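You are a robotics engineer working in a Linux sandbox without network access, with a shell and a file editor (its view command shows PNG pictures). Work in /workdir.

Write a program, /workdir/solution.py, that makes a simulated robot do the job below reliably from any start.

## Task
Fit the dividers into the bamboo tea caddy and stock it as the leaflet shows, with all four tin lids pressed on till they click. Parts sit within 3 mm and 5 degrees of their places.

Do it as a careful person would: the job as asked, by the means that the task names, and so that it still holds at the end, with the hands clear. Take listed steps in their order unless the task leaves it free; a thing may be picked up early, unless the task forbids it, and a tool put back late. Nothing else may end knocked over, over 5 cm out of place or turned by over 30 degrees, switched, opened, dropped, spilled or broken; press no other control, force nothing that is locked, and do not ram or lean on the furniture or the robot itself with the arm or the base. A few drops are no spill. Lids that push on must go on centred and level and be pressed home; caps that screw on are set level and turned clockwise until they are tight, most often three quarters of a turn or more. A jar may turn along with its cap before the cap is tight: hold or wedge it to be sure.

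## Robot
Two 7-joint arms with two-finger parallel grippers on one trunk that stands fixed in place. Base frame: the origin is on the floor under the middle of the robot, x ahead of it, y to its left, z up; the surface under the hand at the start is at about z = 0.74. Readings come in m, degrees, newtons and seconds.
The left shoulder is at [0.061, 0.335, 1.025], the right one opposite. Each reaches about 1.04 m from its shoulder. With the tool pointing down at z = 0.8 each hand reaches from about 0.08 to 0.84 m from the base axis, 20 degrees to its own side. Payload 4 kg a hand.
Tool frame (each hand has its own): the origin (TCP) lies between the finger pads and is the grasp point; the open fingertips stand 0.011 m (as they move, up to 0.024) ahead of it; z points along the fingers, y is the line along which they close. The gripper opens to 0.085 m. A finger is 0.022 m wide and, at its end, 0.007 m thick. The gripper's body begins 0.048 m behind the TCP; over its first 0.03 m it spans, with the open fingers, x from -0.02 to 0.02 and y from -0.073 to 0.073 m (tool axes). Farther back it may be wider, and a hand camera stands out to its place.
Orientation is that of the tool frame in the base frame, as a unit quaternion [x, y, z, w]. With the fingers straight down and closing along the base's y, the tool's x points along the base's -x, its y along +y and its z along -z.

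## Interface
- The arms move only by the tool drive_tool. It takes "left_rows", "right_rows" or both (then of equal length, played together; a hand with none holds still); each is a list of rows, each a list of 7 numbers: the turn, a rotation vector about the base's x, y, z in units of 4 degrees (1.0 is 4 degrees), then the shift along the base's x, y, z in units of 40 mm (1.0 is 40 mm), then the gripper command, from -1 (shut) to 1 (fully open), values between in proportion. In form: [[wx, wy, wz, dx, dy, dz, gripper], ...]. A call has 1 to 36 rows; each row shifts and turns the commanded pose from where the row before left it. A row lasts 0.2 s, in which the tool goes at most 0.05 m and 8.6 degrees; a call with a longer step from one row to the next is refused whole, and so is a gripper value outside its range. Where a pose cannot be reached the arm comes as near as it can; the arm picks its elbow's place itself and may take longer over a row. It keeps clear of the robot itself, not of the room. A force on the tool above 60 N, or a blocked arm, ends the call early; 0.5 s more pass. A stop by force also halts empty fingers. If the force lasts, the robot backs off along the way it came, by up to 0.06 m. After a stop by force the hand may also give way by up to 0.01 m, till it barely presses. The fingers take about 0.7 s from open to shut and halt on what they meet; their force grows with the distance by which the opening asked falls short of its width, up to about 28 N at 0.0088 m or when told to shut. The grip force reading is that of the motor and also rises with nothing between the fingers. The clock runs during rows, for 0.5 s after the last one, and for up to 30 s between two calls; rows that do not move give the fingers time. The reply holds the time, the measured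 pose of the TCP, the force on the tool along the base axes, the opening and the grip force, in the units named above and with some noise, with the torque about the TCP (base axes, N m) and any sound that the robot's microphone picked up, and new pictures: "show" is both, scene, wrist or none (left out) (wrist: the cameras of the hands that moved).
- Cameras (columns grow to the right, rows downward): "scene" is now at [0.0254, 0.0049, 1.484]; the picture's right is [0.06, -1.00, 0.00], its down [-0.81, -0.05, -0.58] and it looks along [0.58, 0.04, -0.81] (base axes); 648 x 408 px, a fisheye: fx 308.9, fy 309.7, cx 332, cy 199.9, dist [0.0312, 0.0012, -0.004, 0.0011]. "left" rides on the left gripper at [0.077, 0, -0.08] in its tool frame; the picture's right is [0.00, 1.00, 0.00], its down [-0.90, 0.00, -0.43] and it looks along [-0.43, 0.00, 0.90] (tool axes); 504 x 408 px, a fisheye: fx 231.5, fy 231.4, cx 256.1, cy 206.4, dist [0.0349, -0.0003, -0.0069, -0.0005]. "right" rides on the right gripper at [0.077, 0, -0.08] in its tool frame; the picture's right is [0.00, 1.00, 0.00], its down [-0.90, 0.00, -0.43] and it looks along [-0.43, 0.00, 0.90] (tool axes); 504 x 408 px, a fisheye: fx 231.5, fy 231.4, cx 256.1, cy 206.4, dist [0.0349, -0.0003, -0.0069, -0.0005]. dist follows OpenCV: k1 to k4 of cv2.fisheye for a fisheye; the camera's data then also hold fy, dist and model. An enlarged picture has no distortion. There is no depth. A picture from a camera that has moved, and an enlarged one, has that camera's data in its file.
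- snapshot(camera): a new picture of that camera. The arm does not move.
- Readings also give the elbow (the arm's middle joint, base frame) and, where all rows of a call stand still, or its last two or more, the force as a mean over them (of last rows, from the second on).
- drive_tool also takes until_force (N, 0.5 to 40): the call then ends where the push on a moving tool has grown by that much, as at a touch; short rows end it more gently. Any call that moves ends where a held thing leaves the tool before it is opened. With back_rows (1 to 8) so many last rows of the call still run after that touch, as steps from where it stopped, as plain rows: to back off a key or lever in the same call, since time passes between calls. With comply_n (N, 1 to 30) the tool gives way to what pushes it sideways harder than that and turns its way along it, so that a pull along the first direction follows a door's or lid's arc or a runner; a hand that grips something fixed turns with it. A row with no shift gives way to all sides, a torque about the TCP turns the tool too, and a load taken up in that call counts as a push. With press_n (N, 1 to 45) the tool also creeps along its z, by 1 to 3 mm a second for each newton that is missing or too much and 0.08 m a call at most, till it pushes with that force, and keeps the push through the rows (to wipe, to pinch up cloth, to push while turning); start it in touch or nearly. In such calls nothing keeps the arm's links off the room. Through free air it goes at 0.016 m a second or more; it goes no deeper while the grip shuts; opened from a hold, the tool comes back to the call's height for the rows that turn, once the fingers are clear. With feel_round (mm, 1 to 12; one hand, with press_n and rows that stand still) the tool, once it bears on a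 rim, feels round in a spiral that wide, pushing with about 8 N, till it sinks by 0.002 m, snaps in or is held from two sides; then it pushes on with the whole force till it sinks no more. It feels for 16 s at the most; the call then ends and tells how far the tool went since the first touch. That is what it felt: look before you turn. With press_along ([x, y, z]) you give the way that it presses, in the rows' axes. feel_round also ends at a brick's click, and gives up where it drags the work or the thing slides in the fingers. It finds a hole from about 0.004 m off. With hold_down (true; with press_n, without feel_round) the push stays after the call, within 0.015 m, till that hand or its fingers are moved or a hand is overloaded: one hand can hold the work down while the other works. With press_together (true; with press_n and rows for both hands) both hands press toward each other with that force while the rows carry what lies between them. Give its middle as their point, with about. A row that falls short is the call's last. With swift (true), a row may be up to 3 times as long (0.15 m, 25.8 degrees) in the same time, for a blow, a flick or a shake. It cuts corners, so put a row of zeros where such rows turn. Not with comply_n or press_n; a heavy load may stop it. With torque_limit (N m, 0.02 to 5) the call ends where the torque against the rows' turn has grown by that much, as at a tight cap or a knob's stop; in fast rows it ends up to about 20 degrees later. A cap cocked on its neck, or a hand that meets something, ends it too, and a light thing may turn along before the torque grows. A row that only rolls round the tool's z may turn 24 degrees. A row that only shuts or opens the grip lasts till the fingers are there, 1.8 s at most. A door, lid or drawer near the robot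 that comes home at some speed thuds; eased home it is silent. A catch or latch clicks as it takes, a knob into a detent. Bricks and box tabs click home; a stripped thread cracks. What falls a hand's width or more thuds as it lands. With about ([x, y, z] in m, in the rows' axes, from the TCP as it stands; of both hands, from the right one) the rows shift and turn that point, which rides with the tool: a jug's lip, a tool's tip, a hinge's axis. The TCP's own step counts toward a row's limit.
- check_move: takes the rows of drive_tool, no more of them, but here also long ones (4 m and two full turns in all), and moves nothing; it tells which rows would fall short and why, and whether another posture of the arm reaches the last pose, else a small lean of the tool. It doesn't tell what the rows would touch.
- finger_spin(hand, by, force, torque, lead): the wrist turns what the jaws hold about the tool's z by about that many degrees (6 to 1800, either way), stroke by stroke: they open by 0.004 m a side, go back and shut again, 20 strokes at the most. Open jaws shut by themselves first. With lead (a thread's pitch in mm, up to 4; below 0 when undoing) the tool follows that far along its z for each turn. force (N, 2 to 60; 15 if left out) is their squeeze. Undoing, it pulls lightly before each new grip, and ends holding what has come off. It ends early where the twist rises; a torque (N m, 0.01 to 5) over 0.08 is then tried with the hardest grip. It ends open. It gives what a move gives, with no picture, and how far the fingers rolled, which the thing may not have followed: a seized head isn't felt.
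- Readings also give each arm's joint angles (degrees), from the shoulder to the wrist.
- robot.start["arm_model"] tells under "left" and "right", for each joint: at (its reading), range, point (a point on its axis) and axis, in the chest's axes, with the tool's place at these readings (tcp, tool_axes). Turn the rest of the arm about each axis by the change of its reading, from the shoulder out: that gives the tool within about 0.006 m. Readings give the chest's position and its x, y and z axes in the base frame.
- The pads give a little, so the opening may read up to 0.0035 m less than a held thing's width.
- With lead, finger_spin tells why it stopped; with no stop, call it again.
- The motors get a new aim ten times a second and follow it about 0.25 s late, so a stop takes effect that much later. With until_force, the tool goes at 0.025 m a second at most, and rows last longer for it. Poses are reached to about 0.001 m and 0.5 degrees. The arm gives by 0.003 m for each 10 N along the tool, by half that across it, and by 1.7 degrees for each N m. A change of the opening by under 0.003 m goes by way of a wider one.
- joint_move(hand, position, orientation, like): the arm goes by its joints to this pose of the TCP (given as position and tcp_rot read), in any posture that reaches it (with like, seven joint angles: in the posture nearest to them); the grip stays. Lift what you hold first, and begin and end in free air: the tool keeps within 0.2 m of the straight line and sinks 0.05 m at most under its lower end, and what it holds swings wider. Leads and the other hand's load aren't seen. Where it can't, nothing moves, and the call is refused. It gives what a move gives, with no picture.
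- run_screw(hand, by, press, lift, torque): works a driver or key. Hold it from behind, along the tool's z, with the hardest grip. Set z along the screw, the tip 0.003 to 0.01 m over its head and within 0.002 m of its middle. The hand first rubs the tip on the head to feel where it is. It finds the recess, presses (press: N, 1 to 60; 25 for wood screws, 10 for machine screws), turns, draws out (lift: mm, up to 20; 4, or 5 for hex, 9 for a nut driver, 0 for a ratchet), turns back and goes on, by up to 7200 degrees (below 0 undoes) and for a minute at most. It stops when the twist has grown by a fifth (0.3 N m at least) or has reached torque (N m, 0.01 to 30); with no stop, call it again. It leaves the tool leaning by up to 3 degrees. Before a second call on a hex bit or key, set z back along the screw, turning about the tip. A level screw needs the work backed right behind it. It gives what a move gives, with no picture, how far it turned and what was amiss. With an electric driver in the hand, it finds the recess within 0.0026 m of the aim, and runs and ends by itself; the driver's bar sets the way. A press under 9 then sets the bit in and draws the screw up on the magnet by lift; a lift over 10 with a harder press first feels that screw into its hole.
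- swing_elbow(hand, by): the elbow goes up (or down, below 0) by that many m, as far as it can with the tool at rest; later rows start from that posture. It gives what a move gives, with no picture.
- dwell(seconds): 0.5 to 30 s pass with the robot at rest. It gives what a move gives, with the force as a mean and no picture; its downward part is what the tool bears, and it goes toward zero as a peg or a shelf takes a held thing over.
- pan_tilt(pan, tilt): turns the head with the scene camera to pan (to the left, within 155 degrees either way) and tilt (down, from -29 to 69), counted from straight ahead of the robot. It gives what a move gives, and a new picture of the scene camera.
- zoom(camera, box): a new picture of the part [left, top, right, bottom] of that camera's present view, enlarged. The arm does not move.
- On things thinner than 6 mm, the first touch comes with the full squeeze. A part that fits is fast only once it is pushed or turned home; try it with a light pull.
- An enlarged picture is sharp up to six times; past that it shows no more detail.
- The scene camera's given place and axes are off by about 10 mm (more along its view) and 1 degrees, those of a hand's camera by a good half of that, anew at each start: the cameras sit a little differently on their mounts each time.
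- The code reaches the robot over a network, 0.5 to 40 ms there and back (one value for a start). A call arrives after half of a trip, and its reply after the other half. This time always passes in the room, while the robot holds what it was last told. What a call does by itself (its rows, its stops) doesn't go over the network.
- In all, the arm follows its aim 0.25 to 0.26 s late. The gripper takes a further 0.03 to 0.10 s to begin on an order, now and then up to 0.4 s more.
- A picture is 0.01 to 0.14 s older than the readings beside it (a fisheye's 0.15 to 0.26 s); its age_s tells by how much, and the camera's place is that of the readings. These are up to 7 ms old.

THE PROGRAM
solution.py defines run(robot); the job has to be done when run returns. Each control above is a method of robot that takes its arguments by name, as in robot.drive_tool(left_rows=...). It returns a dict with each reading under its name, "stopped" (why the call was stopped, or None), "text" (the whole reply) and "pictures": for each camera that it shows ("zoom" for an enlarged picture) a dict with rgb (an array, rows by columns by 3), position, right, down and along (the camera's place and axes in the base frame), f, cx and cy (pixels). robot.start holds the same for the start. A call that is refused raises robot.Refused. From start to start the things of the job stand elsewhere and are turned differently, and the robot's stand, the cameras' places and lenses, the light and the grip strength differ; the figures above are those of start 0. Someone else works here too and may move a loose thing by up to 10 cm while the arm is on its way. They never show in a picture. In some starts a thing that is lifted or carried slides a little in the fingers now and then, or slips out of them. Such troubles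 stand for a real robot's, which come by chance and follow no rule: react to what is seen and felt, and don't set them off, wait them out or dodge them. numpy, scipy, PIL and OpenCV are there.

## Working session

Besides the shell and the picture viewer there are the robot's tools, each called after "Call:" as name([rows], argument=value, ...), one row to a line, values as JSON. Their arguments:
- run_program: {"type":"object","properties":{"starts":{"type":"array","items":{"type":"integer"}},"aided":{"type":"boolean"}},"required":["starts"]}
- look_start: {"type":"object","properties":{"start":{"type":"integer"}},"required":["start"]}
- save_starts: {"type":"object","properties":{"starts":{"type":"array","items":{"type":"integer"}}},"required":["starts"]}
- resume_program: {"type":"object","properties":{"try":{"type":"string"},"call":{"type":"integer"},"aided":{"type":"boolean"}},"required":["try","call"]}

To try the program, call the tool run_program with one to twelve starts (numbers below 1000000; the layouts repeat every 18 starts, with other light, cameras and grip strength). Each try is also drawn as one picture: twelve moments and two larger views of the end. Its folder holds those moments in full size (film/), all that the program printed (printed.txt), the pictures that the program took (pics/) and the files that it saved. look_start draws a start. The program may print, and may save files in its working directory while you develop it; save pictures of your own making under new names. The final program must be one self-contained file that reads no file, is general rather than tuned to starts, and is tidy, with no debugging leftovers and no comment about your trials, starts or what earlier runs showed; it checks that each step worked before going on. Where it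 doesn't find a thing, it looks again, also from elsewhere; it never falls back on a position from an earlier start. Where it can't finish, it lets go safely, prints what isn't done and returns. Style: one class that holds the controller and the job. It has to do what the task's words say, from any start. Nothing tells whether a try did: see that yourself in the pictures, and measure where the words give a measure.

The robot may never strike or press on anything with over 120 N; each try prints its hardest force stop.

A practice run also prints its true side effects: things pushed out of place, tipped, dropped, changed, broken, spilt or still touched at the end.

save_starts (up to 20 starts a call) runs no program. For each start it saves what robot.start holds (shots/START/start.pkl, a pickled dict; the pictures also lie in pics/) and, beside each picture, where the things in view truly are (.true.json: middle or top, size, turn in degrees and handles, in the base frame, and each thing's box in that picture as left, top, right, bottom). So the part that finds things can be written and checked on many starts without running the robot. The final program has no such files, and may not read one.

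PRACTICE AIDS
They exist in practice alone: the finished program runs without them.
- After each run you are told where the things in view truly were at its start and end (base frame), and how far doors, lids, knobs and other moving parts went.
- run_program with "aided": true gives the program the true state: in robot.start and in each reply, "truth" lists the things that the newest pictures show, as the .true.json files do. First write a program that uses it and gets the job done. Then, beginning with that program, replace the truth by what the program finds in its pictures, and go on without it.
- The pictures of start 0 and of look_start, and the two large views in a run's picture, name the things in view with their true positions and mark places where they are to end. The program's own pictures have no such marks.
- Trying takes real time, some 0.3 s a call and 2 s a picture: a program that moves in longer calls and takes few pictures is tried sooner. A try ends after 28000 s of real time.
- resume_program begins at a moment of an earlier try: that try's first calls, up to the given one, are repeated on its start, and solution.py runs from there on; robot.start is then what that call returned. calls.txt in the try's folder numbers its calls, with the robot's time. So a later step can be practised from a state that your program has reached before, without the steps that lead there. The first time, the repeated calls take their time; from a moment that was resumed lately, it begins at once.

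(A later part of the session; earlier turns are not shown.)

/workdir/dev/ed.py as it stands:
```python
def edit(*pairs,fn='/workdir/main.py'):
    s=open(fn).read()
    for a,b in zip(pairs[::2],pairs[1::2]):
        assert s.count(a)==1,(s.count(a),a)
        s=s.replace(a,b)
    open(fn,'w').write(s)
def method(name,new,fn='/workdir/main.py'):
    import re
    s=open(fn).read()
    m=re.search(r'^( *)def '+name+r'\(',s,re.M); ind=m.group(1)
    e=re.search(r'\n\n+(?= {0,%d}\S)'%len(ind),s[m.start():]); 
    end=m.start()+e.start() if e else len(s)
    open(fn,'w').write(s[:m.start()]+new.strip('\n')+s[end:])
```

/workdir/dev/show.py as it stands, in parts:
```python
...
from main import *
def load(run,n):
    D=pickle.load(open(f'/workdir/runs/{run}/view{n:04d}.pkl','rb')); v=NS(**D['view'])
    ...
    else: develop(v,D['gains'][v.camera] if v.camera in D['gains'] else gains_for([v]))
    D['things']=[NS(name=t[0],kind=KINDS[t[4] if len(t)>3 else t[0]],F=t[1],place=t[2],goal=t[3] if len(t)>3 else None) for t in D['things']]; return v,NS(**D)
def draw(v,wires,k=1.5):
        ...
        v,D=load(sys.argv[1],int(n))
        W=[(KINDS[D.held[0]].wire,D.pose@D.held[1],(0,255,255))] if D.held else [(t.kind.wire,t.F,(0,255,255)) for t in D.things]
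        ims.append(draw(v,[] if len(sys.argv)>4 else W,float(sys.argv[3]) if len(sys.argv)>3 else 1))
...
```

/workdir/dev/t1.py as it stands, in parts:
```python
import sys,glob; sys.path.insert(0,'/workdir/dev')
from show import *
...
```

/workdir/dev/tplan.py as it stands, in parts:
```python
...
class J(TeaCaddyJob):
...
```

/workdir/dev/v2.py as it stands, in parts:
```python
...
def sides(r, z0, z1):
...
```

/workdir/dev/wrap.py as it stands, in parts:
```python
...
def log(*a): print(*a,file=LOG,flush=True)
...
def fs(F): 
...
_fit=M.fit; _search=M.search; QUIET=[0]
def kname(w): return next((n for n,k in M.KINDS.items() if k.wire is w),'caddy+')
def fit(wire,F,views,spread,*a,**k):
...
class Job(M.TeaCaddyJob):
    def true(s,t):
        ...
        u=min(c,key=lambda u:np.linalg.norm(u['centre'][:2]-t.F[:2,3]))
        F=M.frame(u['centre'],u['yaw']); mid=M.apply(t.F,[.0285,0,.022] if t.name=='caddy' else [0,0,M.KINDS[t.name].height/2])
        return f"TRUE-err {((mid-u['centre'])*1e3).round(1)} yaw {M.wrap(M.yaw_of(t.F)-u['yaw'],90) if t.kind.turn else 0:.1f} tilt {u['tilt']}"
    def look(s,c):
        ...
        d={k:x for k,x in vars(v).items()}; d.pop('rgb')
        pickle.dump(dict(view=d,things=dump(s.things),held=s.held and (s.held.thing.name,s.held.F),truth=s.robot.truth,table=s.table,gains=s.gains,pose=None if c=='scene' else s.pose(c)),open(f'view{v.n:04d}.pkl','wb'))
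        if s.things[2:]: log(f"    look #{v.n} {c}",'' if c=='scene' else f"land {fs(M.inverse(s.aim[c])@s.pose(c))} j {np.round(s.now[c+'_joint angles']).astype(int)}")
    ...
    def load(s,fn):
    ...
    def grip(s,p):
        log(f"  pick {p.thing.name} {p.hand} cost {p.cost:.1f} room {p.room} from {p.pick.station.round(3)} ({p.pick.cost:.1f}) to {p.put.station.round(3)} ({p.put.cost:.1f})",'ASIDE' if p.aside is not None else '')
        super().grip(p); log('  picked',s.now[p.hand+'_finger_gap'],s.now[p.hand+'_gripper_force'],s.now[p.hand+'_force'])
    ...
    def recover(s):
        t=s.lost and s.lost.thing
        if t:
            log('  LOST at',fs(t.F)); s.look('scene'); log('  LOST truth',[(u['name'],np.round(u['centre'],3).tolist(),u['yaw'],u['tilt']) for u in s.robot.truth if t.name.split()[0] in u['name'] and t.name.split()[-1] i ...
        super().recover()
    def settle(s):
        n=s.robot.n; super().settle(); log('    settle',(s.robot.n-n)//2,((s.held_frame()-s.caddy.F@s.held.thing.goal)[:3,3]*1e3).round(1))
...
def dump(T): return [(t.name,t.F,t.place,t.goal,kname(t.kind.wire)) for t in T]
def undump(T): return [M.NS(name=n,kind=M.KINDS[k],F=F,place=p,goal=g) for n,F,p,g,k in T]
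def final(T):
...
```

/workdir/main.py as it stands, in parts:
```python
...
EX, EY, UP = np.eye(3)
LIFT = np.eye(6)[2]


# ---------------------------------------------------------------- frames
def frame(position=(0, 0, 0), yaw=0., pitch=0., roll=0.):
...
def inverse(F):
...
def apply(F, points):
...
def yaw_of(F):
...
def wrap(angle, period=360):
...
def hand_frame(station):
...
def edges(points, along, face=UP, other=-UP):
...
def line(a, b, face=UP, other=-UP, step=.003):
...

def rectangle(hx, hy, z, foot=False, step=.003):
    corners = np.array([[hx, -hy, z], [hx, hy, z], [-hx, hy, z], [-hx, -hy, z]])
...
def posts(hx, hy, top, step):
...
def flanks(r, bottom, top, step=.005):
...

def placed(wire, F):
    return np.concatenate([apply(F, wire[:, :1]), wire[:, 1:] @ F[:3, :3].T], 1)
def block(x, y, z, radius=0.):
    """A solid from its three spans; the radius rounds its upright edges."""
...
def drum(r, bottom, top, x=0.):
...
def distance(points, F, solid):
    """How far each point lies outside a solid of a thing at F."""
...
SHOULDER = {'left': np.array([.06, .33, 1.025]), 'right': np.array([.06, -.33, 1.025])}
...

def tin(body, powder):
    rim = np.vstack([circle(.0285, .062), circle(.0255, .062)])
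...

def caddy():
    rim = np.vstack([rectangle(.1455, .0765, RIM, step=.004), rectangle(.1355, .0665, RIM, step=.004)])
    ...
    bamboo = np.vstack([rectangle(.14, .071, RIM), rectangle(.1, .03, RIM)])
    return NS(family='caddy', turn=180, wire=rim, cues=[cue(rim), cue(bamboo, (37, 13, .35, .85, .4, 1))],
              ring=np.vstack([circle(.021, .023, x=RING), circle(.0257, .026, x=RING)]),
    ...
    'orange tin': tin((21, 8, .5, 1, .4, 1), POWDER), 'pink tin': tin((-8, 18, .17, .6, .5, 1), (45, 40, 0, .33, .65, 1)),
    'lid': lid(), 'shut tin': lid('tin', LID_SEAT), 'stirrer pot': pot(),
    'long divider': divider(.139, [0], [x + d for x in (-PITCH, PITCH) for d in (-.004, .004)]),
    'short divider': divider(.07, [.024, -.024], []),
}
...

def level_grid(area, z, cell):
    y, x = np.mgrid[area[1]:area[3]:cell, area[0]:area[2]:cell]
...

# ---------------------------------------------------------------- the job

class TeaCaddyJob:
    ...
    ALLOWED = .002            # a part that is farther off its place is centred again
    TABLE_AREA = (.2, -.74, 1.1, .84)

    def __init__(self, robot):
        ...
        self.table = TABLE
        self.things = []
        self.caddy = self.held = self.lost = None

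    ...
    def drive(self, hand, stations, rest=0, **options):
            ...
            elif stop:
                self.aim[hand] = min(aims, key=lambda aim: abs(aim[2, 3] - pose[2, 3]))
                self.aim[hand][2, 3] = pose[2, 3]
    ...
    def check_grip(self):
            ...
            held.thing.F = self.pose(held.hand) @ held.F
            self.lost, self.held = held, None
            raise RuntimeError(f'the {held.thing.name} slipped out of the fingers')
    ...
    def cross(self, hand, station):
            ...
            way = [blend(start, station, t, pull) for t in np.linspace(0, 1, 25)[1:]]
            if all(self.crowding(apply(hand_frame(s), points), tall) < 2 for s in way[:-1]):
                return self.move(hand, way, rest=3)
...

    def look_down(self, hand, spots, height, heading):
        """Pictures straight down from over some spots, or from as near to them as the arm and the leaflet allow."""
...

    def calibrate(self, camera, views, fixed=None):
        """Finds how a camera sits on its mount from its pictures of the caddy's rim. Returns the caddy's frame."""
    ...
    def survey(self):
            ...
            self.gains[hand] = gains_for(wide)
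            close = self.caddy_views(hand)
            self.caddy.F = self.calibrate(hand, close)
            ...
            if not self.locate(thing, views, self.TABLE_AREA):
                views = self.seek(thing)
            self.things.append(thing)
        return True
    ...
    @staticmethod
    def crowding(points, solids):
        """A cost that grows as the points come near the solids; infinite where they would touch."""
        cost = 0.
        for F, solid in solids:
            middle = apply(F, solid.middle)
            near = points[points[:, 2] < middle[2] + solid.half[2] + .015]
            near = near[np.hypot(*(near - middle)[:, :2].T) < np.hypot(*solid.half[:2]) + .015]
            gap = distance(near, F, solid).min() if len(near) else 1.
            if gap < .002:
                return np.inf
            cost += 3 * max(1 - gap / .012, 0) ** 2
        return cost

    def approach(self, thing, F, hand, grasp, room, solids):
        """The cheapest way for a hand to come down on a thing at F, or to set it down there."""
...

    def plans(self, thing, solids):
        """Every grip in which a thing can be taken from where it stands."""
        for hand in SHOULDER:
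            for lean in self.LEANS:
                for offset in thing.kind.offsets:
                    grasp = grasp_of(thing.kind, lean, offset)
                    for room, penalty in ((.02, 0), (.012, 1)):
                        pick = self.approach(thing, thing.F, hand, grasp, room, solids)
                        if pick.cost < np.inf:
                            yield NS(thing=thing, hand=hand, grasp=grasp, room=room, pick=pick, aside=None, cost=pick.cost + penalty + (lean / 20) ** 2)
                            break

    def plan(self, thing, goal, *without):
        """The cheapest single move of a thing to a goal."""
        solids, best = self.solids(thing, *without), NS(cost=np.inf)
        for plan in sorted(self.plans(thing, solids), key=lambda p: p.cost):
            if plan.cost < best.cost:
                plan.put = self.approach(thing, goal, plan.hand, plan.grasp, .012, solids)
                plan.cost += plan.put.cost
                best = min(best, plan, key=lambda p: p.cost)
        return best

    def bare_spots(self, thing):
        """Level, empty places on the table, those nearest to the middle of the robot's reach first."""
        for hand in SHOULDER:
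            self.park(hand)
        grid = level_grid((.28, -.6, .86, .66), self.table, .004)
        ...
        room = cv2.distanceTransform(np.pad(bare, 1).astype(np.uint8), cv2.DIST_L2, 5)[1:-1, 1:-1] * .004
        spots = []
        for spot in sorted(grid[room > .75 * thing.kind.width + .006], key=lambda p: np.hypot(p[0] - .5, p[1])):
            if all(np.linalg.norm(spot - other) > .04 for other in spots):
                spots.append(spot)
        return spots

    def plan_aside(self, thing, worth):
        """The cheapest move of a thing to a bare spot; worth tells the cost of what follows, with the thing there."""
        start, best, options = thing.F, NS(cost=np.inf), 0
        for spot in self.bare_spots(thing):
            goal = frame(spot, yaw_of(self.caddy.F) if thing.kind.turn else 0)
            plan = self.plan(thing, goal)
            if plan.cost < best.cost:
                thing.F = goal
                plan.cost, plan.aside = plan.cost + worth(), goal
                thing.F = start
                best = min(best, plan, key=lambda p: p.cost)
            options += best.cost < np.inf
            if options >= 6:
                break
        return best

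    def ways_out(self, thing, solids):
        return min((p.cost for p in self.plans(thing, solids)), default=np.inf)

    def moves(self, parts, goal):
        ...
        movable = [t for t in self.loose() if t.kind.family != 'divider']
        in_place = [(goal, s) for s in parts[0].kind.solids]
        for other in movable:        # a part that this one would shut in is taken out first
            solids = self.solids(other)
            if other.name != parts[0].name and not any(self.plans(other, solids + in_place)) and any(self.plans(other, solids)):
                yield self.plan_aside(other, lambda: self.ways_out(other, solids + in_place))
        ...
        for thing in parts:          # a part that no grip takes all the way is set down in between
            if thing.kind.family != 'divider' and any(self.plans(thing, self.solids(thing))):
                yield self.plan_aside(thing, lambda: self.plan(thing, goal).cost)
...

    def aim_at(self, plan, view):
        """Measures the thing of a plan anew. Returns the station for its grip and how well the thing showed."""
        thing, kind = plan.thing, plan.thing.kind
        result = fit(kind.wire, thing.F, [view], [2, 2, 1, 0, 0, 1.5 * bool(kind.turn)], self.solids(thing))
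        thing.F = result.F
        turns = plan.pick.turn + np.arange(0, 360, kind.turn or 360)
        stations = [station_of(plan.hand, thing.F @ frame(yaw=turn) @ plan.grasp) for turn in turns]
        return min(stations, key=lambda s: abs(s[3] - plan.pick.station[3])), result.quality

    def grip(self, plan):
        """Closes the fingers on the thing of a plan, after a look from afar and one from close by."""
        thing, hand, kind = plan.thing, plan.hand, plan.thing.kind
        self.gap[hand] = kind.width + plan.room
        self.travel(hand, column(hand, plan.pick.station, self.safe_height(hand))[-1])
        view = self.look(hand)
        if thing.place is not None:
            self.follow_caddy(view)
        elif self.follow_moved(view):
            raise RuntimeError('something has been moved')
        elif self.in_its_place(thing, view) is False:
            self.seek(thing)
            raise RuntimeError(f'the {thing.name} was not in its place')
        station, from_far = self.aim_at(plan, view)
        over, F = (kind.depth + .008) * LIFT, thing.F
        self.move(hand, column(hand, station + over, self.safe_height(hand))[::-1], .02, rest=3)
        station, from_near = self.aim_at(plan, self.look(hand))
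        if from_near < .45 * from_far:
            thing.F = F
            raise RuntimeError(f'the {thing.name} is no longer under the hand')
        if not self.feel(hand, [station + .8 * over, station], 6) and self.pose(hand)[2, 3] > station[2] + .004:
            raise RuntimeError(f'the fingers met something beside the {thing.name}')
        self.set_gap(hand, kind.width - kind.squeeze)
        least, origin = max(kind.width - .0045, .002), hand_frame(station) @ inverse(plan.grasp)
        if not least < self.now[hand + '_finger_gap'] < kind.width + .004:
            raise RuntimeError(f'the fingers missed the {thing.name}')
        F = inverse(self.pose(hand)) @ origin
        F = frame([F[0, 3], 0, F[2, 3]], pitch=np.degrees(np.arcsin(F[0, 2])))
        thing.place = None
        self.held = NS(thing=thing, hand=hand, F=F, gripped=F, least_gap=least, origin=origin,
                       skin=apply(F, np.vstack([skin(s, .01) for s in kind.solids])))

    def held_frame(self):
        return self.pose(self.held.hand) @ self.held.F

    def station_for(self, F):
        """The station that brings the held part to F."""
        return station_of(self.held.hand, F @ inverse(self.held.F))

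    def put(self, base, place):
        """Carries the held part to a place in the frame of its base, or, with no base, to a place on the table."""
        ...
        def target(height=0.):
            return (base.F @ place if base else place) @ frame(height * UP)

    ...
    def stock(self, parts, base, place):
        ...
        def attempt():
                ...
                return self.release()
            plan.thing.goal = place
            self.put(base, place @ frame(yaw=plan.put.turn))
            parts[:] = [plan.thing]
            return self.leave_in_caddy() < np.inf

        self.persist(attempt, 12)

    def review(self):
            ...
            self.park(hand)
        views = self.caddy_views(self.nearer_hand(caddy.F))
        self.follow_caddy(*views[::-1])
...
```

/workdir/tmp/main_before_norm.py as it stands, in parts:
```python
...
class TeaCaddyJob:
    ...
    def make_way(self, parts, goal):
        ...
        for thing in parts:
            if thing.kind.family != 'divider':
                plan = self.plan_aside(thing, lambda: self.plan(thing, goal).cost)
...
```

View /workdir/tmp/a.png

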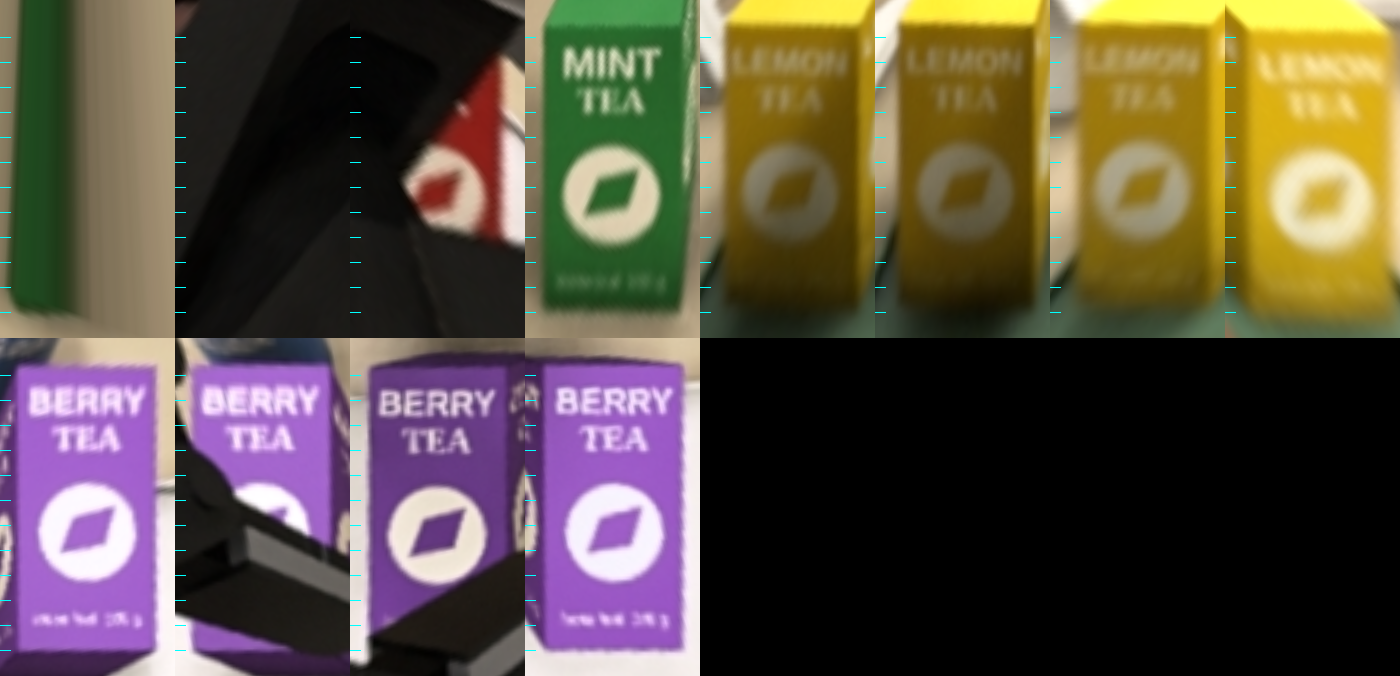

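```bash
cd /workdir && cat > /tmp/e1.py <<'E'
import sys; sys.path.insert(0,'/workdir/dev')
from ed import *
method('rectangle','''
def rectangle(hx, hy, z, face=None, step=.003):
    """With a face (1 up, -1 down, 0 hidden) it is where that level face meets upright walls; without, it always shows."""
    corners = np.array([[hx, -hy, z], [hx, hy, z], [-hx, hy, z], [-hx, -hy, z]])
    return np.vstack([line(a, b, *((UP, -UP) if face is None else (out, face * UP)), step)
                      for a, b, out in zip(corners, np.roll(corners, -1, 0), (EX, EY, -EX, -EY))])
''')
method('circle','''
def circle(r, z, face=None, x=0., n=60):
    angle = np.arange(n) * 2 * np.pi / n
    out = np.c_[np.cos(angle), np.sin(angle), np.zeros(n)]
    return edges(out * r + [x, 0, z], np.cross(UP, out), *((UP, -UP) if face is None else (out, face * UP)))
''')
method('patch','''
def patch(inner, outer, z, x=0.):
    return np.vstack([circle(r, z, x=x, n=16) for r in np.linspace(inner, outer, 3)])


def strip(x0, x1, hy, z):
    return np.vstack([line([x0, y, z], [x1, y, z]) for y in np.linspace(-hy, hy, 5)])
''')
edit('''def placed(wire, F):''','''def box(hx, hy, top):
    return np.vstack([rectangle(hx, hy, top, 1), rectangle(hx, hy, 0, -1), posts(hx, hy, top, .003)])


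def can(r, bottom, top):
    return np.vstack([circle(r, top, 1), circle(r, bottom, -1), flanks(r, bottom, top, .003)])


def placed(wire, F):''',
'''LIFT = np.eye(6)[2]
''','''LIFT = np.eye(6)[2]
HALF_TURN = np.diag([-1., -1., 1., 1.])
''')
s=open('/workdir/main.py').read()
a=s.index('def tin(body, powder):'); b=s.index('def caddy():')
s=s[:a]+'''def part(family, turn, height, width, depth, solids, cues, wire, squeeze=.01, offsets=(0,), play=False, marks=()):
    """A kind of part. It looks the same after its turn (0: round) and has play if its place does not centre it.

    The fingers close across its width, at one of the offsets along x, and reach down its sides by the depth.
    """
    kind = NS(family=family, turn=turn, height=height, width=width, depth=depth, solids=solids, cues=cues, wire=wire,
              squeeze=squeeze, offsets=offsets, play=play, marks=list(marks), fallen=[])
    kind.upright = kind
    return kind


def may_lie(kind, rest, height, width, depth, **traits):
    """Adds a way in which a part lies after a fall. The rest is its usual frame in the frame of the lying part.

    Marks are cues on any face that tell the two ends apart.
    """
    points = apply(rest, np.vstack([skin(s, .004) for s in kind.solids]))
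    lying = part(kind.family, 360, height, width, depth, [block(*zip(points.min(0), points.max(0)))], squeeze=kind.squeeze, **traits)
    lying.upright, lying.rest = kind, rest
    kind.fallen.append(lying)
    return kind


def tin(body, powder):
    rim, rest = np.vstack([circle(.0285, .062), circle(.0255, .062)]), frame([-.031, 0, .0285], pitch=90)
    kind = part('tin', 0, .062, .057, .015, [drum(.0285, 0, .062)], play=True,
                cues=[cue(rim), cue(circle(.027, .062), body), cue(patch(.004, .014, .052), powder)],
                wire=np.vstack([rim, circle(.0285, 0, 0), flanks(.0285, 0, .062)]))
    end = placed(patch(.002, .01, .058), rest)
    return may_lie(kind, rest, .057, .057, .04, wire=placed(can(.0285, 0, .062), rest),
                   cues=[cue(rectangle(.031, .0285, .0285)), cue(strip(-.025, .025, .014, .054), body), cue(rectangle(.045, .04, .0285), body, -1)],
                   marks=[cue(end, powder), cue(placed(end, HALF_TURN), powder, -1)])


def packet(colour):
    half, height = .0274, .115
    top, side = rectangle(half, half, height), 2 * half
    kind = part('packet', 90, height, .056, .028, [block((-.028, .028), (-.028, .028), (0, height))], squeeze=.007, play=True,
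                cues=[cue(top), cue(patch(.008, .024, height), colour)],
                wire=np.vstack([top, rectangle(half, half, 0, 0), posts(half, half, height, .005)]))
    return may_lie(kind, frame([-height / 2, 0, half], pitch=90), side, .056, .032, wire=box(height / 2, half, side),
                   cues=[cue(rectangle(height / 2, half, side)), cue(rectangle(.054, .024, side), colour)],
                   marks=[cue(circle(.0165, side, x=-.0105), colour, -1), cue(strip(.012, .019, .015, side), colour)])


def divider(half, offsets, slots, slots_up):
    top = rectangle(half, .0025, .044)
    cues = [cue(top), cue(line([-half, 0, .044], [half, 0, .044]), BROWN), cue(line([-half, 0, .02], [half, 0, .02]), WALNUT)]
    for side in (1, -1):
        cues += [cue(line([side * (half + a), 0, .044], [side * (half + a + .012), 0, .044]), WALNUT, sign) for a, sign in ((-.014, 1), (.004, -1))]
    notches = [x + d for x in slots for d in (-.004, .004) if slots_up]
    ends = [line([x, -.0012, .044], [x, .0012, .044], step=.0004) for x in (half, -half, *notches)]
    kind = part('divider', 180, .044, .005, .022, [block((-half, half), (-.0025, .0025), (0, .044))], offsets=offsets, cues=cues,
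                wire=np.vstack([top, rectangle(half, .0025, 0, 0), posts(half, .0025, .044, .0015), *ends]))
    side = 1 if slots_up else -1
    gaps = np.vstack([line([x, side * .004, .0025], [x, side * .02, .0025], step=.001) for x in slots])
    return may_lie(kind, frame([0, -.022, .0025], roll=-90), .005, .044, .0045, offsets=(.045, -.045), wire=box(half, .022, .005),
                   cues=[cue(rectangle(half, .022, .005)), cue(rectangle(half - .005, .016, .005), WALNUT), cue(rectangle(half + .007, .03, .005), WALNUT, -1)],
                   marks=[cue(gaps, WALNUT, -1), cue(placed(gaps, HALF_TURN), WALNUT)])


def lid(family='lid', z=0.):
    top = circle(.0285, z + .0075)
    return part(family, 0, z + .023, .018, .0125, [drum(.0285, 0, z + .0075), drum(.009, z + .0075, z + .023)], play=True,
                cues=[cue(top), cue(circle(.009, z + .02)), cue(patch(.002, .006, z + .02), BROWN), cue(patch(.018, .025, z + .0075), STEEL)],
                wire=np.vstack([top, flanks(.009, z + .01, z + .021, .002)]))


def loose_lid():
    rest = frame([-.003, 0, .021], pitch=147)
    outline = circle(.0285, .017) * [.84, 1, 1]
    return may_lie(lid(), rest, .035, .057, .028, wire=placed(can(.0285, .005, .0075), rest),
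                   cues=[cue(outline), cue(patch(.002, .016, .017), STEEL)])


def pot():
    rest = frame([-.024, 0, .02], pitch=90)
    kind = part('pot', 0, .098, .04, .056, [drum(.02, 0, .06), drum(.013, .06, .098)],
                cues=[cue(circle(.0115, .097)), cue(circle(.0195, .06)), cue(patch(.003, .011, .097), STICKS), cue(patch(.002, .009, .08), STICKS),
                      cue(circle(.0165, .06), (0, 180, 0, 1, 0, .45))],
                wire=np.vstack([circle(.019, .06), circle(.0115, .097, n=30), circle(.0197, 0, 0), flanks(.0197, 0, .06)]))
    cup, sticks = placed(rectangle(.03, .0197, .02), frame([.006, 0, 0])), placed(rectangle(.019, .0115, .02), frame([.055, 0, 0]))
    return may_lie(kind, rest, .04, .04, .031, wire=placed(np.vstack([can(.0197, 0, .06), flanks(.0115, .064, .097, .003)]), rest),
                   cues=[cue(cup), cue(sticks), cue(strip(.044, .07, .008, .028), STICKS)])


'''+s[b:]
open('/workdir/main.py','w').write(s)
edit("'lid': lid(), 'shut tin'","'lid': loose_lid(), 'shut tin'",
"divider(.139, [0], [x + d for x in (-PITCH, PITCH) for d in (-.004, .004)])","divider(.139, [0], (-PITCH, 0, PITCH), slots_up=True)",
"divider(.07, [.024, -.024], [])","divider(.07, [.024, -.024], [0], slots_up=False)",
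"notches = [x + d for x in slots for d in (-.004, .004) if slots_up]","notches = [x + d for x in slots for d in (-.004, .004) if slots_up and x]",
"return NS(family='caddy', turn=180,","return NS(family='caddy', turn=180,",
'''def level_grid(area, z, cell):''','''def agreement(cues, F, views, solids):
    """How well the colours in the views suit the cues of a thing at F, from 0 to 1. What none of them shows counts one half."""
    matches = []
    for c in cues:
        points, _, face, _ = placed(c.wire, F).swapaxes(0, 1)
        total, count = 0., 1e-4
        for view in views if c.colour else ():
            eye = view.F[:3, 3] - points
            seen = visible(view, points, solids, 0) & ((face * eye).sum(1) > .5 * np.linalg.norm(eye, axis=1))
            hsv = cv2.cvtColor(sample(view.rgb, project(view, points)[None]) / 255, cv2.COLOR_RGB2HSV)[0]
            total, count = total + c.sign * (likeness(hsv, c.colour) - .5) @ seen, count + seen.sum()
        matches += [.5 + total / count] * (count > 1)
    return np.prod(matches) ** (1 / len(matches)) if matches else .5


def level_grid(area, z, cell):''',
'''# ---------------------------------------------------------------- the job
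''','''def turns_of(kind):
    """The turns about its upright axis at which a thing can be gripped."""
    return np.arange(0, 360, min(kind.turn, 180) or 15)


# ---------------------------------------------------------------- the job
''',
"self.aim[hand] = min(aims, key=lambda aim: abs(aim[2, 3] - pose[2, 3]))","self.aim[hand] = min(aims, key=lambda aim: np.linalg.norm((aim - pose)[:3, 3]))",
"        self.things = []\n","        self.things, self.tried = [], []\n",
"    TABLE_AREA = (.2, -.74, 1.1, .84)\n","    BACK = .09                # how far from a part the hand that takes it over has its first look\n    TABLE_AREA = (.2, -.74, 1.1, .84)\n")
s=open('/workdir/main.py').read()
a=s.index('    def look_down('); b=s.index('    def calibrate(')
s=s[:a]+'''    def look_from(self, hand, station):
        """A picture from a station, or from as near to it as the arm and the leaflet allow."""
        station = within_reach(hand, station)
        station[0] += max(.25 - wrist_of(station)[0], 0)
        while self.crowding(apply(hand_frame(station), hand_skin(OPEN)), self.solids(only='leaflet')):
            station[0] -= .03
        self.gap[hand] = OPEN
        self.travel(hand, station)
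        return self.look(hand)

    def overview(self, hand, heading=0):
        """Pictures straight down on this hand's half of the table."""
        return [self.look_from(hand, np.array([x, y * SIDE[hand], self.table + .31, heading, 25, 0]))
                for x, y in ((.36, .5), (.74, .48), (.74, .16), (.36, .16))]

    def views_round(self, F, hand=None):
        """Pictures of a place from five sides, with the nearer hand unless one is named."""
        middle, views = np.r_[F[:2, 3], self.table + RIM], []
        hand = hand or min(SHOULDER, key=lambda hand: np.linalg.norm(middle - SHOULDER[hand]))
        for turn, lean, span in ((-100, 5, .24), (-45, 25, .28), (0, 15, .2), (45, 0, .27), (100, 15, .23)):
            heading = bearing(hand, middle) + turn
            place = middle + apply(frame(yaw=heading, pitch=-lean), [span / 4 - .077, 0, span - .08])
            place[2] = max(place[2], self.table + self.CLEAR + .04)
            views.append(self.look_from(hand, np.r_[place, heading, lean, 0]))
        return views

'''+s[b:]
open('/workdir/main.py','w').write(s)
edit("close = self.caddy_views(hand)","close = self.views_round(self.caddy.F, hand)",
"views = self.caddy_views(self.nearer_hand(caddy.F))","views = self.views_round(caddy.F)",
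"                views = self.seek(thing)\n","                self.seek(thing)\n")
method('seek','''
    def locate_fallen(self, thing, views, area):
        """Looks for a thing in an area, standing or lying, level or aslant, on the table or on top of other things."""
        others, best = self.solids(thing), NS(merit=.3)
        for kind in (thing.kind.upright, *thing.kind.upright.fallen):
            for height in (.002, .024, .046, .07):
                for place in search(kind, views, area, self.table + height, others, .003, count=3):
                    for F in (place.F, place.F @ HALF_TURN)[:(place.score > .45) * (1 + bool(kind.marks))]:
                        for scale in (1, .4):
                            result = fit(kind.wire, F, views, scale * kind.leeway, others)
                            F = result.F
                        merit = result.quality * agreement(kind.cues + kind.marks, F, views, others) * min(result.count / 150, 1)
                        if merit > best.merit and F[2, 3] > self.table - .005:
                            best = NS(merit=merit, kind=kind, F=F)
        if best.merit > .3:
            thing.kind, thing.F = best.kind, best.F
        return best.merit > .3

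    def seek(self, thing):
        """Finds a thing that is not in its place: round that place first, then over the whole table from other sides."""
        for heading in (0, 35, -35)[thing.F is None:]:
            if heading:
                views = self.overview('left', heading) + self.overview('right', -heading)
                if not self.locate_fallen(thing, views, self.TABLE_AREA):
                    continue
            for _ in range(2):
                before, views = thing.F, self.views_round(thing.F)
                if not self.locate_fallen(thing, views, around(before, .35)):
                    break
                if np.linalg.norm((thing.F - before)[:2, 3]) < .08:
                    return self.follow_moved(views[2])
        raise LookupError(f'the {thing.name} is nowhere to be seen')
''')
edit("squeeze=squeeze, offsets=offsets, play=play, marks=list(marks), fallen=[])","squeeze=squeeze, offsets=offsets, play=play, marks=list(marks), fallen=[], leeway=np.array([3, 3, 8, 8, 8, 4 * bool(turn)]))",
"    lying.upright, lying.rest = kind, rest\n","    lying.upright, lying.rest = kind, rest\n    lying.leeway[3] *= bool(kind.turn)\n")
method('crowding','''
    def crowding(points, solids):
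        """A cost that grows as the points come near the solids; infinite where they would touch."""
        cost = 0.
        for F, solid in solids:
            near = points[(abs(points - apply(F, solid.middle)) < abs(F[:3, :3]) @ solid.half + .012).all(1)]
            gap = distance(near, F, solid).min() if len(near) else 1.
            if gap < .002:
                return np.inf
            cost += 3 * max(1 - gap / .012, 0) ** 2
        return cost
''')
method('approach','''
    def approach(self, kind, F, hand, grasp, room, solids):
        """The cheapest way for a hand to come down on a thing at F, or to set it down there. What was tried costs more."""
        own, best = hand_skin(kind.width, kind.width + room), NS(cost=np.inf)
        laden = np.vstack([own, apply(inverse(grasp), np.vstack([skin(s, .008) for s in kind.solids]))])
        solids = [(G, s) for G, s in solids if np.linalg.norm((apply(G, s.middle) - F[:3, 3])[:2]) < .3 + np.hypot(*s.half[:2])]
        top = self.table + self.CLEAR + max(grasp[2, 3], .025)
        for turn in turns_of(kind):
            station = station_of(hand, F @ frame(yaw=turn) @ grasp)
            cost = strain(hand, station + self.RISE * LIFT) + (station[5] / 25) ** 2
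            cost += sum((abs(station - s) < [.02, .02, .02, 20, 15, 15]).all() for s in self.tried)
            if cost < best.cost:
                way, points = column(hand, station, top), apply(hand_frame(station), own)
                cost += strain(hand, way[-1]) / 4 + (self.crowding(points, solids) if points[:, 2].min() > self.table - .004 else np.inf)
            if cost < best.cost:
                drawn_in = [s for s in way if np.hypot(*(s - station)[:2]) > .002]
                cost += max([self.crowding(apply(hand_frame(s), laden), solids) for s in drawn_in], default=0)
            if cost < best.cost:
                best = NS(cost=cost, turn=turn, station=station)
        return best

    def meeting(self, giver, kind, hold, grasp):
        """The cheapest way for a hand that holds a lying thing to offer it to the other one. The two hands form a V."""
        own = [(np.eye(4), s) for s in HAND_BODY + fingers(kind.width + .015)]
        taker, points, best = OTHER[giver], hand_skin(kind.upright.width, kind.upright.width + .02), NS(cost=np.inf)
        for turn in turns_of(kind.upright)[::1 if kind.upright.turn else 2]:
            way = [hold @ kind.rest @ frame(back * UP, turn) @ grasp for back in np.linspace(0, self.BACK, 4)]
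            swept = np.vstack([apply(F, points) for F in (*way, frame(-.03 * UP) @ way[0])])
            near = self.crowding(swept, own)
            if near < best.cost:
                up, across = (v / np.linalg.norm(v) for v in (UP + way[0][:3, 2] + 1e-6, SIDE[giver] * (UP - way[0][:3, 2])))
                vee = np.eye(4)
                vee[:3, :3] = np.cross(across, up), across, up
                for yaw, roll in np.mgrid[-50:51:25, -15:16:15].reshape(2, -1).T:
                    F = frame([.5, 0, self.table + self.CLEAR + .07], yaw, -10, roll) @ vee
                    cost = near + (yaw / 60) ** 2 + strain(giver, station_of(giver, F))
                    cost += max(strain(taker, station_of(taker, F @ G)) for G in (way[0], way[-1]))
                    if cost < best.cost:
                        best = NS(cost=cost, turn=turn, station=station_of(giver, F))
        return best

    def grasps(self, kind):
        return [(grasp_of(kind, lean, offset), (lean / 20) ** 2) for lean in self.LEANS for offset in kind.offsets]

    def picks(self, thing, solids):
        """Every grip in which a thing can be taken from where it is."""
        for hand in SHOULDER:
            for grasp, cost in self.grasps(thing.kind):
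                for room, penalty in ((.02, 0), (.012, 1)):
                    pick = self.approach(thing.kind, thing.F, hand, grasp, room, solids)
                    if pick.cost < np.inf:
                        yield NS(thing=thing, hand=hand, grasp=grasp, room=room, pick=pick, first=None, aside=None, cost=pick.cost + penalty + cost)
                        break
''')
method('plans','''
    def plans(self, thing, solids):
        """Every way to get a thing upright into a hand. One that has fallen is first picked up by the other hand."""
        picks = sorted(self.picks(thing, solids), key=lambda p: p.cost)
        if thing.kind is thing.kind.upright:
            return picks
        plans = []
        for hand in SHOULDER:
            for first in [p for p in picks if p.hand != hand][:3]:
                hold = inverse(frame(yaw=first.pick.turn) @ first.grasp)
                for grasp, cost in self.grasps(thing.kind.upright):
                    cost += first.cost + self.meeting(first.hand, thing.kind, hold, grasp).cost
                    plans.append(NS(thing=thing, hand=hand, grasp=grasp, first=first, aside=None, cost=cost))
        return sorted(plans, key=lambda p: p.cost)
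''')
method('plan','''
    def plan(self, thing, goal, *without):
        """The cheapest single move of a thing to a goal."""
        solids = self.solids(thing, *without)
        return self.cheapest(self.plans(thing, solids), goal, solids)

    def cheapest(self, plans, goal, solids):
        best = NS(cost=np.inf)
        for plan in plans:
            if plan.cost < best.cost:
                put = self.approach(plan.thing.kind.upright, goal, plan.hand, plan.grasp, .012, solids)
                best = min(best, NS(**{**vars(plan), 'put': put, 'cost': plan.cost + put.cost}), key=lambda p: p.cost)
        return best
''')
edit('''        spots = []
        for spot in sorted(grid[room > .75 * thing.kind.width + .006], key=lambda p: np.hypot(p[0] - .5, p[1])):
            if all(np.linalg.norm(spot - other) > .04 for other in spots):
                spots.append(spot)
        return spots
''','''        spots, size = [], max(s.half[:2].max() for s in kind.solids)
        for spot in sorted(grid[room > min(1.5 * size, size + .015) + .006], key=lambda p: np.hypot(p[0] - .5, p[1])):
            if all(np.linalg.norm(spot - other) > .04 for other in spots):
                spots.append(spot)
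        return [frame(spot, yaw_of(self.caddy.F)) for spot in spots]
''',"def bare_spots(self, thing):","def bare_spots(self, kind):")
method('plan_aside','''
    def plan_aside(self, thing, worth):
        """The cheapest move of a thing to a bare spot; worth tells the cost of what follows, with the thing there."""
        solids, before, best, options = self.solids(thing), (thing.F, thing.kind), NS(cost=np.inf), 0
        plans = self.plans(thing, solids)
        for goal in self.bare_spots(thing.kind.upright) if plans else ():
            plan = self.cheapest(plans, goal, solids)
            if plan.cost < best.cost:
                thing.F, thing.kind = goal, thing.kind.upright
                plan.cost, plan.aside = plan.cost + worth(), goal
                thing.F, thing.kind = before
                best = min(best, plan, key=lambda p: p.cost)
            options += best.cost < np.inf
            if options >= 6:
                break
        return best
''')
edit("return min((p.cost for p in self.plans(thing, solids)), default=np.inf)","return min((p.cost for p in self.picks(thing, solids)), default=np.inf)",
"in_place = [(goal, s) for s in parts[0].kind.solids]","in_place = [(goal, s) for s in parts[0].kind.upright.solids]",
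"not any(self.plans(other, solids + in_place)) and any(self.plans(other, solids))","not any(self.picks(other, solids + in_place)) and any(self.picks(other, solids))",
"if thing.kind.family != 'divider' and any(self.plans(thing, self.solids(thing))):","if thing.kind.family != 'divider':")
method('aim_at','''
    def aim_at(self, plan, view):
        """Measures the thing of a plan anew. Returns its frame, turned to suit the grip, and how well it showed."""
        thing, kind = plan.thing, plan.thing.kind
        result = fit(kind.wire, thing.F, [view], [2, 2, 1, 0, 0, 1.5 * bool(kind.turn)], self.solids(thing))
        thing.F = result.F
        frames = [thing.F @ frame(yaw=turn) for turn in turns_of(kind)]
        return min(frames, key=lambda F: abs(station_of(plan.hand, F @ plan.grasp)[3] - plan.pick.station[3])), result.quality
''')
method('grip','''
    def grip(self, plan):
        """Closes the fingers on the thing of a plan, after a look from afar and one from close by."""
        if plan.first:
            self.grip(plan.first)
            return self.hand_over(plan)
        thing, hand, kind = plan.thing, plan.hand, plan.thing.kind
        self.gap[hand] = kind.width + plan.room
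        self.travel(hand, column(hand, plan.pick.station, self.safe_height(hand))[-1])
        view = self.look(hand)
        if thing.place is not None:
            self.follow_caddy(view)
        elif self.follow_moved(view):
            raise RuntimeError('something has been moved')
        elif self.in_its_place(thing, view) is False:
            self.seek(thing)
            raise RuntimeError(f'the {thing.name} was not in its place')
        F, from_far = self.aim_at(plan, view)
        over, before = station_of(hand, F @ frame((kind.depth + .008) * UP) @ plan.grasp), thing.F
        self.tried.append(plan.pick.station)
        self.move(hand, column(hand, over, self.safe_height(hand))[::-1], .02, rest=3)
        F, from_near = self.aim_at(plan, self.look(hand))
        if from_near < .45 * from_far:
            thing.F = before
            raise RuntimeError(f'the {thing.name} is no longer under the hand')
        self.close_on(thing, kind, F, hand, plan.grasp)
        if kind is not kind.upright:
            self.held.F = self.held.gripped = self.held.F @ inverse(F) @ thing.F

    def close_on(self, thing, kind, F, hand, grasp):
        """Brings the open fingers down round a thing at F and shuts them."""
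        way = [station_of(hand, F @ frame(back * UP) @ grasp) for back in (.8 * kind.depth + .006, 0)]
        if not self.feel(hand, way, 6) and (inverse(F @ grasp) @ self.pose(hand))[2, 3] > .004:
            raise RuntimeError(f'the fingers met something beside the {thing.name}')
        self.set_gap(hand, kind.width - kind.squeeze)
        least = max(kind.width - .0045, .002)
        if not least < self.now[hand + '_finger_gap'] < kind.width + .004:
            raise RuntimeError(f'the fingers missed the {thing.name}')
        hold = inverse(self.pose(hand)) @ F
        hold = frame([hold[0, 3], 0, hold[2, 3]], pitch=np.degrees(np.arcsin(hold[0, 2])))
        thing.kind, thing.place = kind, None
        self.held = NS(thing=thing, hand=hand, F=hold, gripped=hold, least_gap=least, origin=F,
                       skin=apply(hold, np.vstack([skin(s, .01) for s in kind.solids])))

    def hand_over(self, plan):
        """Passes the lying part that one hand holds to the other, which checks that it is offered the top end."""
        thing, lying, giver, taker, held = plan.thing, plan.thing.kind, self.held.hand, plan.hand, self.held
        kind = lying.upright
        self.move(giver, [self.station(giver) + .015 * LIFT], .008)
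        for _ in range(3):
            meeting = self.meeting(giver, lying, held.F, plan.grasp)
            if meeting.cost == np.inf:
                break
            self.travel(giver, meeting.station)
            F = self.held_frame() @ lying.rest @ frame(yaw=meeting.turn)
            self.gap[taker] = kind.width + .02
            self.travel(taker, station_of(taker, F @ frame(self.BACK * UP) @ plan.grasp), alone=False)
            F, view = self.offered(kind, F, taker, 4)
            ends = [agreement(lying.marks, F @ frame(yaw=-meeting.turn) @ inverse(lying.rest) @ G, [view], []) for G in (np.eye(4), HALF_TURN)]
            if ends[1] > ends[0] + .3:
                held.F = held.gripped = held.F @ HALF_TURN
                continue
            try:
                self.move(taker, [station_of(taker, F @ frame((kind.depth + .008) * UP) @ plan.grasp)], .02, rest=3)
                self.close_on(thing, kind, self.offered(kind, F, taker, 2)[0], taker, plan.grasp)
            except RuntimeError:
                self.back_off(taker, kind)
                raise
            self.held.origin = None
            return self.back_off(giver, lying)
        raise RuntimeError(f'the {thing.name} could not be handed over')

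    def offered(self, kind, F, hand, spread):
        """Measures where the part is that the other hand offers at about F."""
        view, giver = self.look(hand), OTHER[hand]
        view.fingers += [(self.pose(giver), s) for s in fingers(self.now[giver + '_finger_gap'])]
        return fit(kind.wire, F, [view], np.array([1, 1, .7, .3, .3, .3 * bool(kind.turn)]) * spread).F, view

    def back_off(self, hand, kind):
        self.set_gap(hand, kind.width + .015)
        self.move(hand, [station_of(hand, self.aim[hand] @ frame((kind.depth + .04) * UP))], .015)
''')
edit("return (base.F @ place if base else place) @ frame(height * UP)","return frame(height * UP) @ (base.F @ place if base else place)")
method('recover','''
    def put_away(self):
        """Sets the held part down where it came from, or else on a bare spot."""
        held = self.held
        for places in (lambda: [held.origin] * (held.origin is not None), lambda: self.bare_spots(held.thing.kind)):
            for F in places():
                put = self.approach(held.thing.kind, F, held.hand, inverse(held.F), .012, self.solids(held.thing))
                if put.cost < np.inf:
                    self.put(None, F @ frame(yaw=put.turn))
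                    return self.release()
        raise RuntimeError(f'there is no room to set the {held.thing.name} down')

    def recover(self):
        """Clears up after a move that failed: a part still held is set down, and one that slipped out is found again."""
        if self.held:
            self.put_away()
        for hand in set(self.aim) - self.parked:
            if self.station(hand)[2] < self.safe_height(hand) - .005:
                self.set_gap(hand, max(self.gap[hand], min(self.now[hand + '_finger_gap'] + .012, self.gap[hand] + .022)))
                self.rise(hand, rest=3)
        if self.lost:
            self.seek(self.lost)
            self.lost = None
        for hand in SHOULDER:
            self.park(hand)
''')
edit("self.lost, self.held = held, None","self.lost, self.held = held.thing, None",
"""            plan.thing.goal = place
""","""            plan.thing.goal = place
            self.tried.append(plan.put.station)
""","""        self.persist(attempt, 12)
""","""        self.tried = []
        self.persist(attempt, 12)
""")
E
python3 /tmp/e1.py && python3 -c "import main" && grep -n "True)" main.py | head
```

```text
35:    F[:3, :3] = Rotation.from_rotvec(step[3:], degrees=True).as_matrix()
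137:        points[:, :2] *= solid.radius / np.maximum(np.linalg.norm(points[:, :2], axis=1, keepdims=True), solid.radius)
370:    'long divider': divider(.139, [0], (-PITCH, 0, PITCH), slots_up=True),
435:    tangent /= np.linalg.norm(tangent, axis=1, keepdims=True) + 1e-12
549:              edge=edge / (np.linalg.norm(edge, axis=2, keepdims=True) + 600))
646:            turn = np.round(Rotation.from_matrix(goal[:3, :3] @ aim[:3, :3].T).as_rotvec(degrees=True), 1)
648:            aim[:3, :3] = Rotation.from_rotvec(turn, degrees=True).as_matrix() @ aim[:3, :3]
675:        if not self.drive(hand, paced([self.station(hand), *way], step, eased=True), rest):
678:        shift, turn = miss[:3, 3] * 1000, Rotation.from_matrix(miss[:3, :3]).as_rotvec(degrees=True)
703:    def travel(self, hand, station, alone=True):
```

```bash
cd /workdir && python3 - <<'E'
import sys; sys.path.insert(0,'/workdir/dev')
from ed import *
edit("def kname(w): return next((n for n,k in M.KINDS.items() if k.wire is w),'caddy+')",
"ALL={**M.KINDS,**{f'{n}/{i}':f for n,k in M.KINDS.items() for i,f in enumerate(getattr(k,'fallen',[]))}}\ndef kname(w): return next((n for n,k in ALL.items() if k.wire is w),'caddy+')",
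"kind=M.KINDS[k],F=F","kind=ALL[k],F=F",
"""        log(f"  pick {p.thing.name}""","""        if p.first: log(f'  via {p.first.hand} cost {p.cost:.1f} lean {np.degrees(np.arcsin(p.grasp[2,0])):.0f} to {p.put.station.round(3)}'); p.first.put=p.put; return super().grip(p)
        log(f"  pick {p.thing.name}""",
"        t=s.lost and s.lost.thing\n","        t=s.lost\n",
"    def settle(s):","""    def locate_fallen(s,t,views,area):
        QUIET[0]=1; c=time.process_time()
        try: r=super().locate_fallen(t,views,area)
        finally: QUIET[0]=0
        log(f'  FOUND {r} {kname(t.kind.wire)}',t.F is not None and fs(t.F),s.true(t) if t.F is not None else '',[v.n for v in views],f'cpu {time.process_time()-c:.0f}'); return r
    def meeting(s,*a):
        r=super().meeting(*a)
        if s.held: log('    meeting',r.cost,getattr(r,'turn',0),np.round(getattr(r,'station',0),2))
        return r
    def close_on(s,*a):
        super().close_on(*a); log('    closed',{h:(s.now[h+'_force'],s.now[h+'_finger_gap'],np.round(s.now[h+'_joint angles']).astype(int).tolist()) for h in M.SHOULDER if h not in s.parked})
    def settle(s):""",
"mid=M.apply(t.F,[.0285","mid=M.apply(t.F@getattr(t.kind,'rest',np.eye(4)),[.0285",
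"held=s.held and (s.held.thing.name,s.held.F)","held=s.held and (kname(s.held.thing.kind.wire),s.held_frame())",
fn='/workdir/dev/wrap.py')
edit("def load(run,n):","ALL={**KINDS,**{f'{n}/{i}':f for n,k in KINDS.items() for i,f in enumerate(getattr(k,'fallen',[]))}}\ndef load(run,n):",
"kind=KINDS[t[4] if len(t)>3 else t[0]]","kind=ALL.get(t[4] if len(t)>3 else t[0])",
"(KINDS[D.held[0]].wire,D.pose@D.held[1],","(ALL[D.held[0]].wire,D.held[1],",fn='/workdir/dev/show.py')
E
cat > dev/tmeet.py <<'E'
from tplan import *
j=J(NS(start={}))
for n in ['black tin','red packet','stirrer pot','lid','short divider','long divider']:
  for ly in KINDS[n].fallen:
    for h in ['left']:
      for lean in (0,20,40):
        for off in ly.offsets[:1]:
          for turn in (0,180):
           for sg in ((1,-1) if len(ly.offsets)>1 else (1,)):
            hold=inverse(frame(yaw=turn)@grasp_of(ly,lean,off*sg)); t0=time.time()
            R=[j.meeting(h,ly,hold,g) for g,_ in j.grasps(ly.upright)]
            print(n,h,lean,off*sg,turn,' '.join(f'{r.cost:.1f}' for r in R),f'{time.time()-t0:.1f}s',min(R,key=lambda r:r.cost).__dict__.get('station',np.zeros(6))[3:].round())
E
cd dev && python3 tmeet.py
```

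```text
black tin left 0 0 0 1.2 0.9 0.8 0.9 1.2 0.3s [-92.  59. -15.]
black tin left 0 0 180 0.9 0.7 0.8 1.2 1.7 0.4s [ 68. -60.  -3.]
black tin left 20 0 0 3.1 1.8 0.9 0.2 0.2 0.5s [-48.  24.   2.]
black tin left 20 0 180 inf 6.4 2.7 4.0 5.8 0.1s [ 48. -59. -19.]
black tin left 40 0 0 inf inf 5.3 1.7 1.0 0.5s [-49.  33.  -0.]
black tin left 40 0 180 inf inf inf 8.5 5.2 0.1s [ 48. -59. -19.]
red packet left 0 0 0 0.7 0.2 0.2 0.2 0.2 0.1s [-70.  25.  11.]
red packet left 0 0 180 0.2 0.3 0.4 0.5 0.6 0.2s [ 48. -59. -19.]
red packet left 20 0 0 2.7 1.5 0.7 0.2 0.2 0.2s [-70.  25.  11.]
red packet left 20 0 180 0.2 0.2 0.2 0.8 1.5 0.1s [ 48. -59. -19.]
red packet left 40 0 0 inf inf 3.0 1.5 0.7 0.2s [-71.  29.  12.]
red packet left 40 0 180 0.9 0.8 0.2 0.2 0.2 0.1s [ 48. -59. -19.]
stirrer pot left 0 0 0 0.7 0.5 0.3 0.2 0.2 0.3s [-61.  50. -40.]
stirrer pot left 0 0 180 0.3 0.3 0.4 0.5 0.7 0.4s [ 68. -60.  -3.]
stirrer pot left 20 0 0 2.7 1.8 1.1 0.3 0.2 0.4s [-48.  24.   2.]
stirrer pot left 20 0 180 1.7 1.9 1.2 1.9 3.7 0.3s [ 48. -59. -19.]
stirrer pot left 40 0 0 inf inf 4.5 1.7 1.0 0.5s [-49.  33.  -0.]
stirrer pot left 40 0 180 inf inf inf 6.1 3.9 0.1s [ 48. -59. -19.]
lid left 0 0 0 inf inf inf inf 3.2 0.4s [-69.  55. -11.]
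lid left 0 0 180 inf inf inf inf 3.5 0.4s [ 49. -44. -38.]
lid left 20 0 0 inf inf inf inf inf 0.4s [0. 0. 0.]
lid left 20 0 180 inf inf 3.5 1.7 1.1 0.4s [ 85. -60.  13.]
lid left 40 0 0 inf inf inf inf inf 0.4s [0. 0. 0.]
lid left 40 0 180 1.8 1.4 1.1 0.7 0.7 0.4s [109. -52.  31.]
short divider left 0 0.045 0 1.1 2.0 1.0 1.7 1.6 1.4 inf 1.3 inf 1.2 0.1s [-146.   -5.   31.]
short divider left 0 -0.045 0 2.0 1.1 2.0 1.0 2.8 0.9 inf 0.9 inf 0.8 0.1s [-121.   11.   30.]
short divider left 0 0.045 180 1.2 0.7 1.3 0.7 2.2 0.7 inf 0.5 inf 0.3 0.1s [ -4. -25. -57.]
short divider left 0 -0.045 180 0.2 0.9 0.2 0.8 1.0 0.8 inf 0.8 inf 0.8 0.1s [-25.  10. -60.]
short divider left 20 0.045 0 2.3 3.0 inf 1.7 inf 1.6 inf 1.5 inf 1.3 0.1s [102. -39.  41.]
short divider left 20 -0.045 0 2.0 1.1 1.9 1.3 1.4 1.5 1.6 1.7 inf 1.8 0.1s [-155.  -10.   30.]
short divider left 20 0.045 180 2.1 1.9 inf 0.5 inf 0.2 inf 0.3 inf 0.2 0.1s [ 42.   1. -28.]
short divider left 20 -0.045 180 0.4 0.8 0.3 0.9 0.2 1.0 0.2 1.1 inf 1.3 0.1s [-15.  -6. -57.]
short divider left 40 0.045 0 inf inf inf inf inf 2.9 inf 1.9 inf 1.6 0.0s [104. -33.  38.]
short divider left 40 -0.045 0 1.7 1.1 1.3 1.6 1.2 2.0 1.3 3.0 1.8 3.0 0.1s [-155.  -10.   30.]
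short divider left 40 0.045 180 inf inf inf inf inf 1.6 inf 0.4 inf 0.1 0.1s [ 27.  -8. -33.]
short divider left 40 -0.045 180 0.7 1.0 0.2 1.3 0.2 1.6 0.2 2.1 0.4 2.8 0.1s [ 32.   6. -28.]
long divider left 0 0.045 0 2.3 1.8 1.6 1.3 1.2 0.0s [104. -43.  48.]
long divider left 0 -0.045 0 2.3 1.0 0.9 0.9 0.8 0.0s [-121.   11.   30.]
long divider left 0 0.045 180 1.9 0.7 0.7 0.5 0.4 0.0s [ -4. -25. -57.]
long divider left 0 -0.045 180 1.4 0.8 0.7 0.7 0.7 0.0s [-51.  43. -48.]
long divider left 20 0.045 0 inf inf 2.3 1.4 1.3 0.0s [102. -39.  41.]
long divider left 20 -0.045 0 1.1 1.3 1.5 1.7 1.8 0.1s [-155.  -10.   30.]
long divider left 20 0.045 180 inf inf 1.0 0.2 0.2 0.0s [ -2. -21. -51.]
long divider left 20 -0.045 180 0.5 0.5 1.2 1.3 1.5 0.1s [-20.   2. -59.]
long divider left 40 0.045 0 inf inf inf inf inf 0.0s [0. 0. 0.]
long divider left 40 -0.045 0 1.1 1.4 2.0 inf inf 0.1s [-155.  -10.   30.]
long divider left 40 0.045 180 inf inf inf inf inf 0.0s [0. 0. 0.]
long divider left 40 -0.045 180 0.7 0.3 1.7 2.3 inf 0.1s [ 32.   6. -28.]
```

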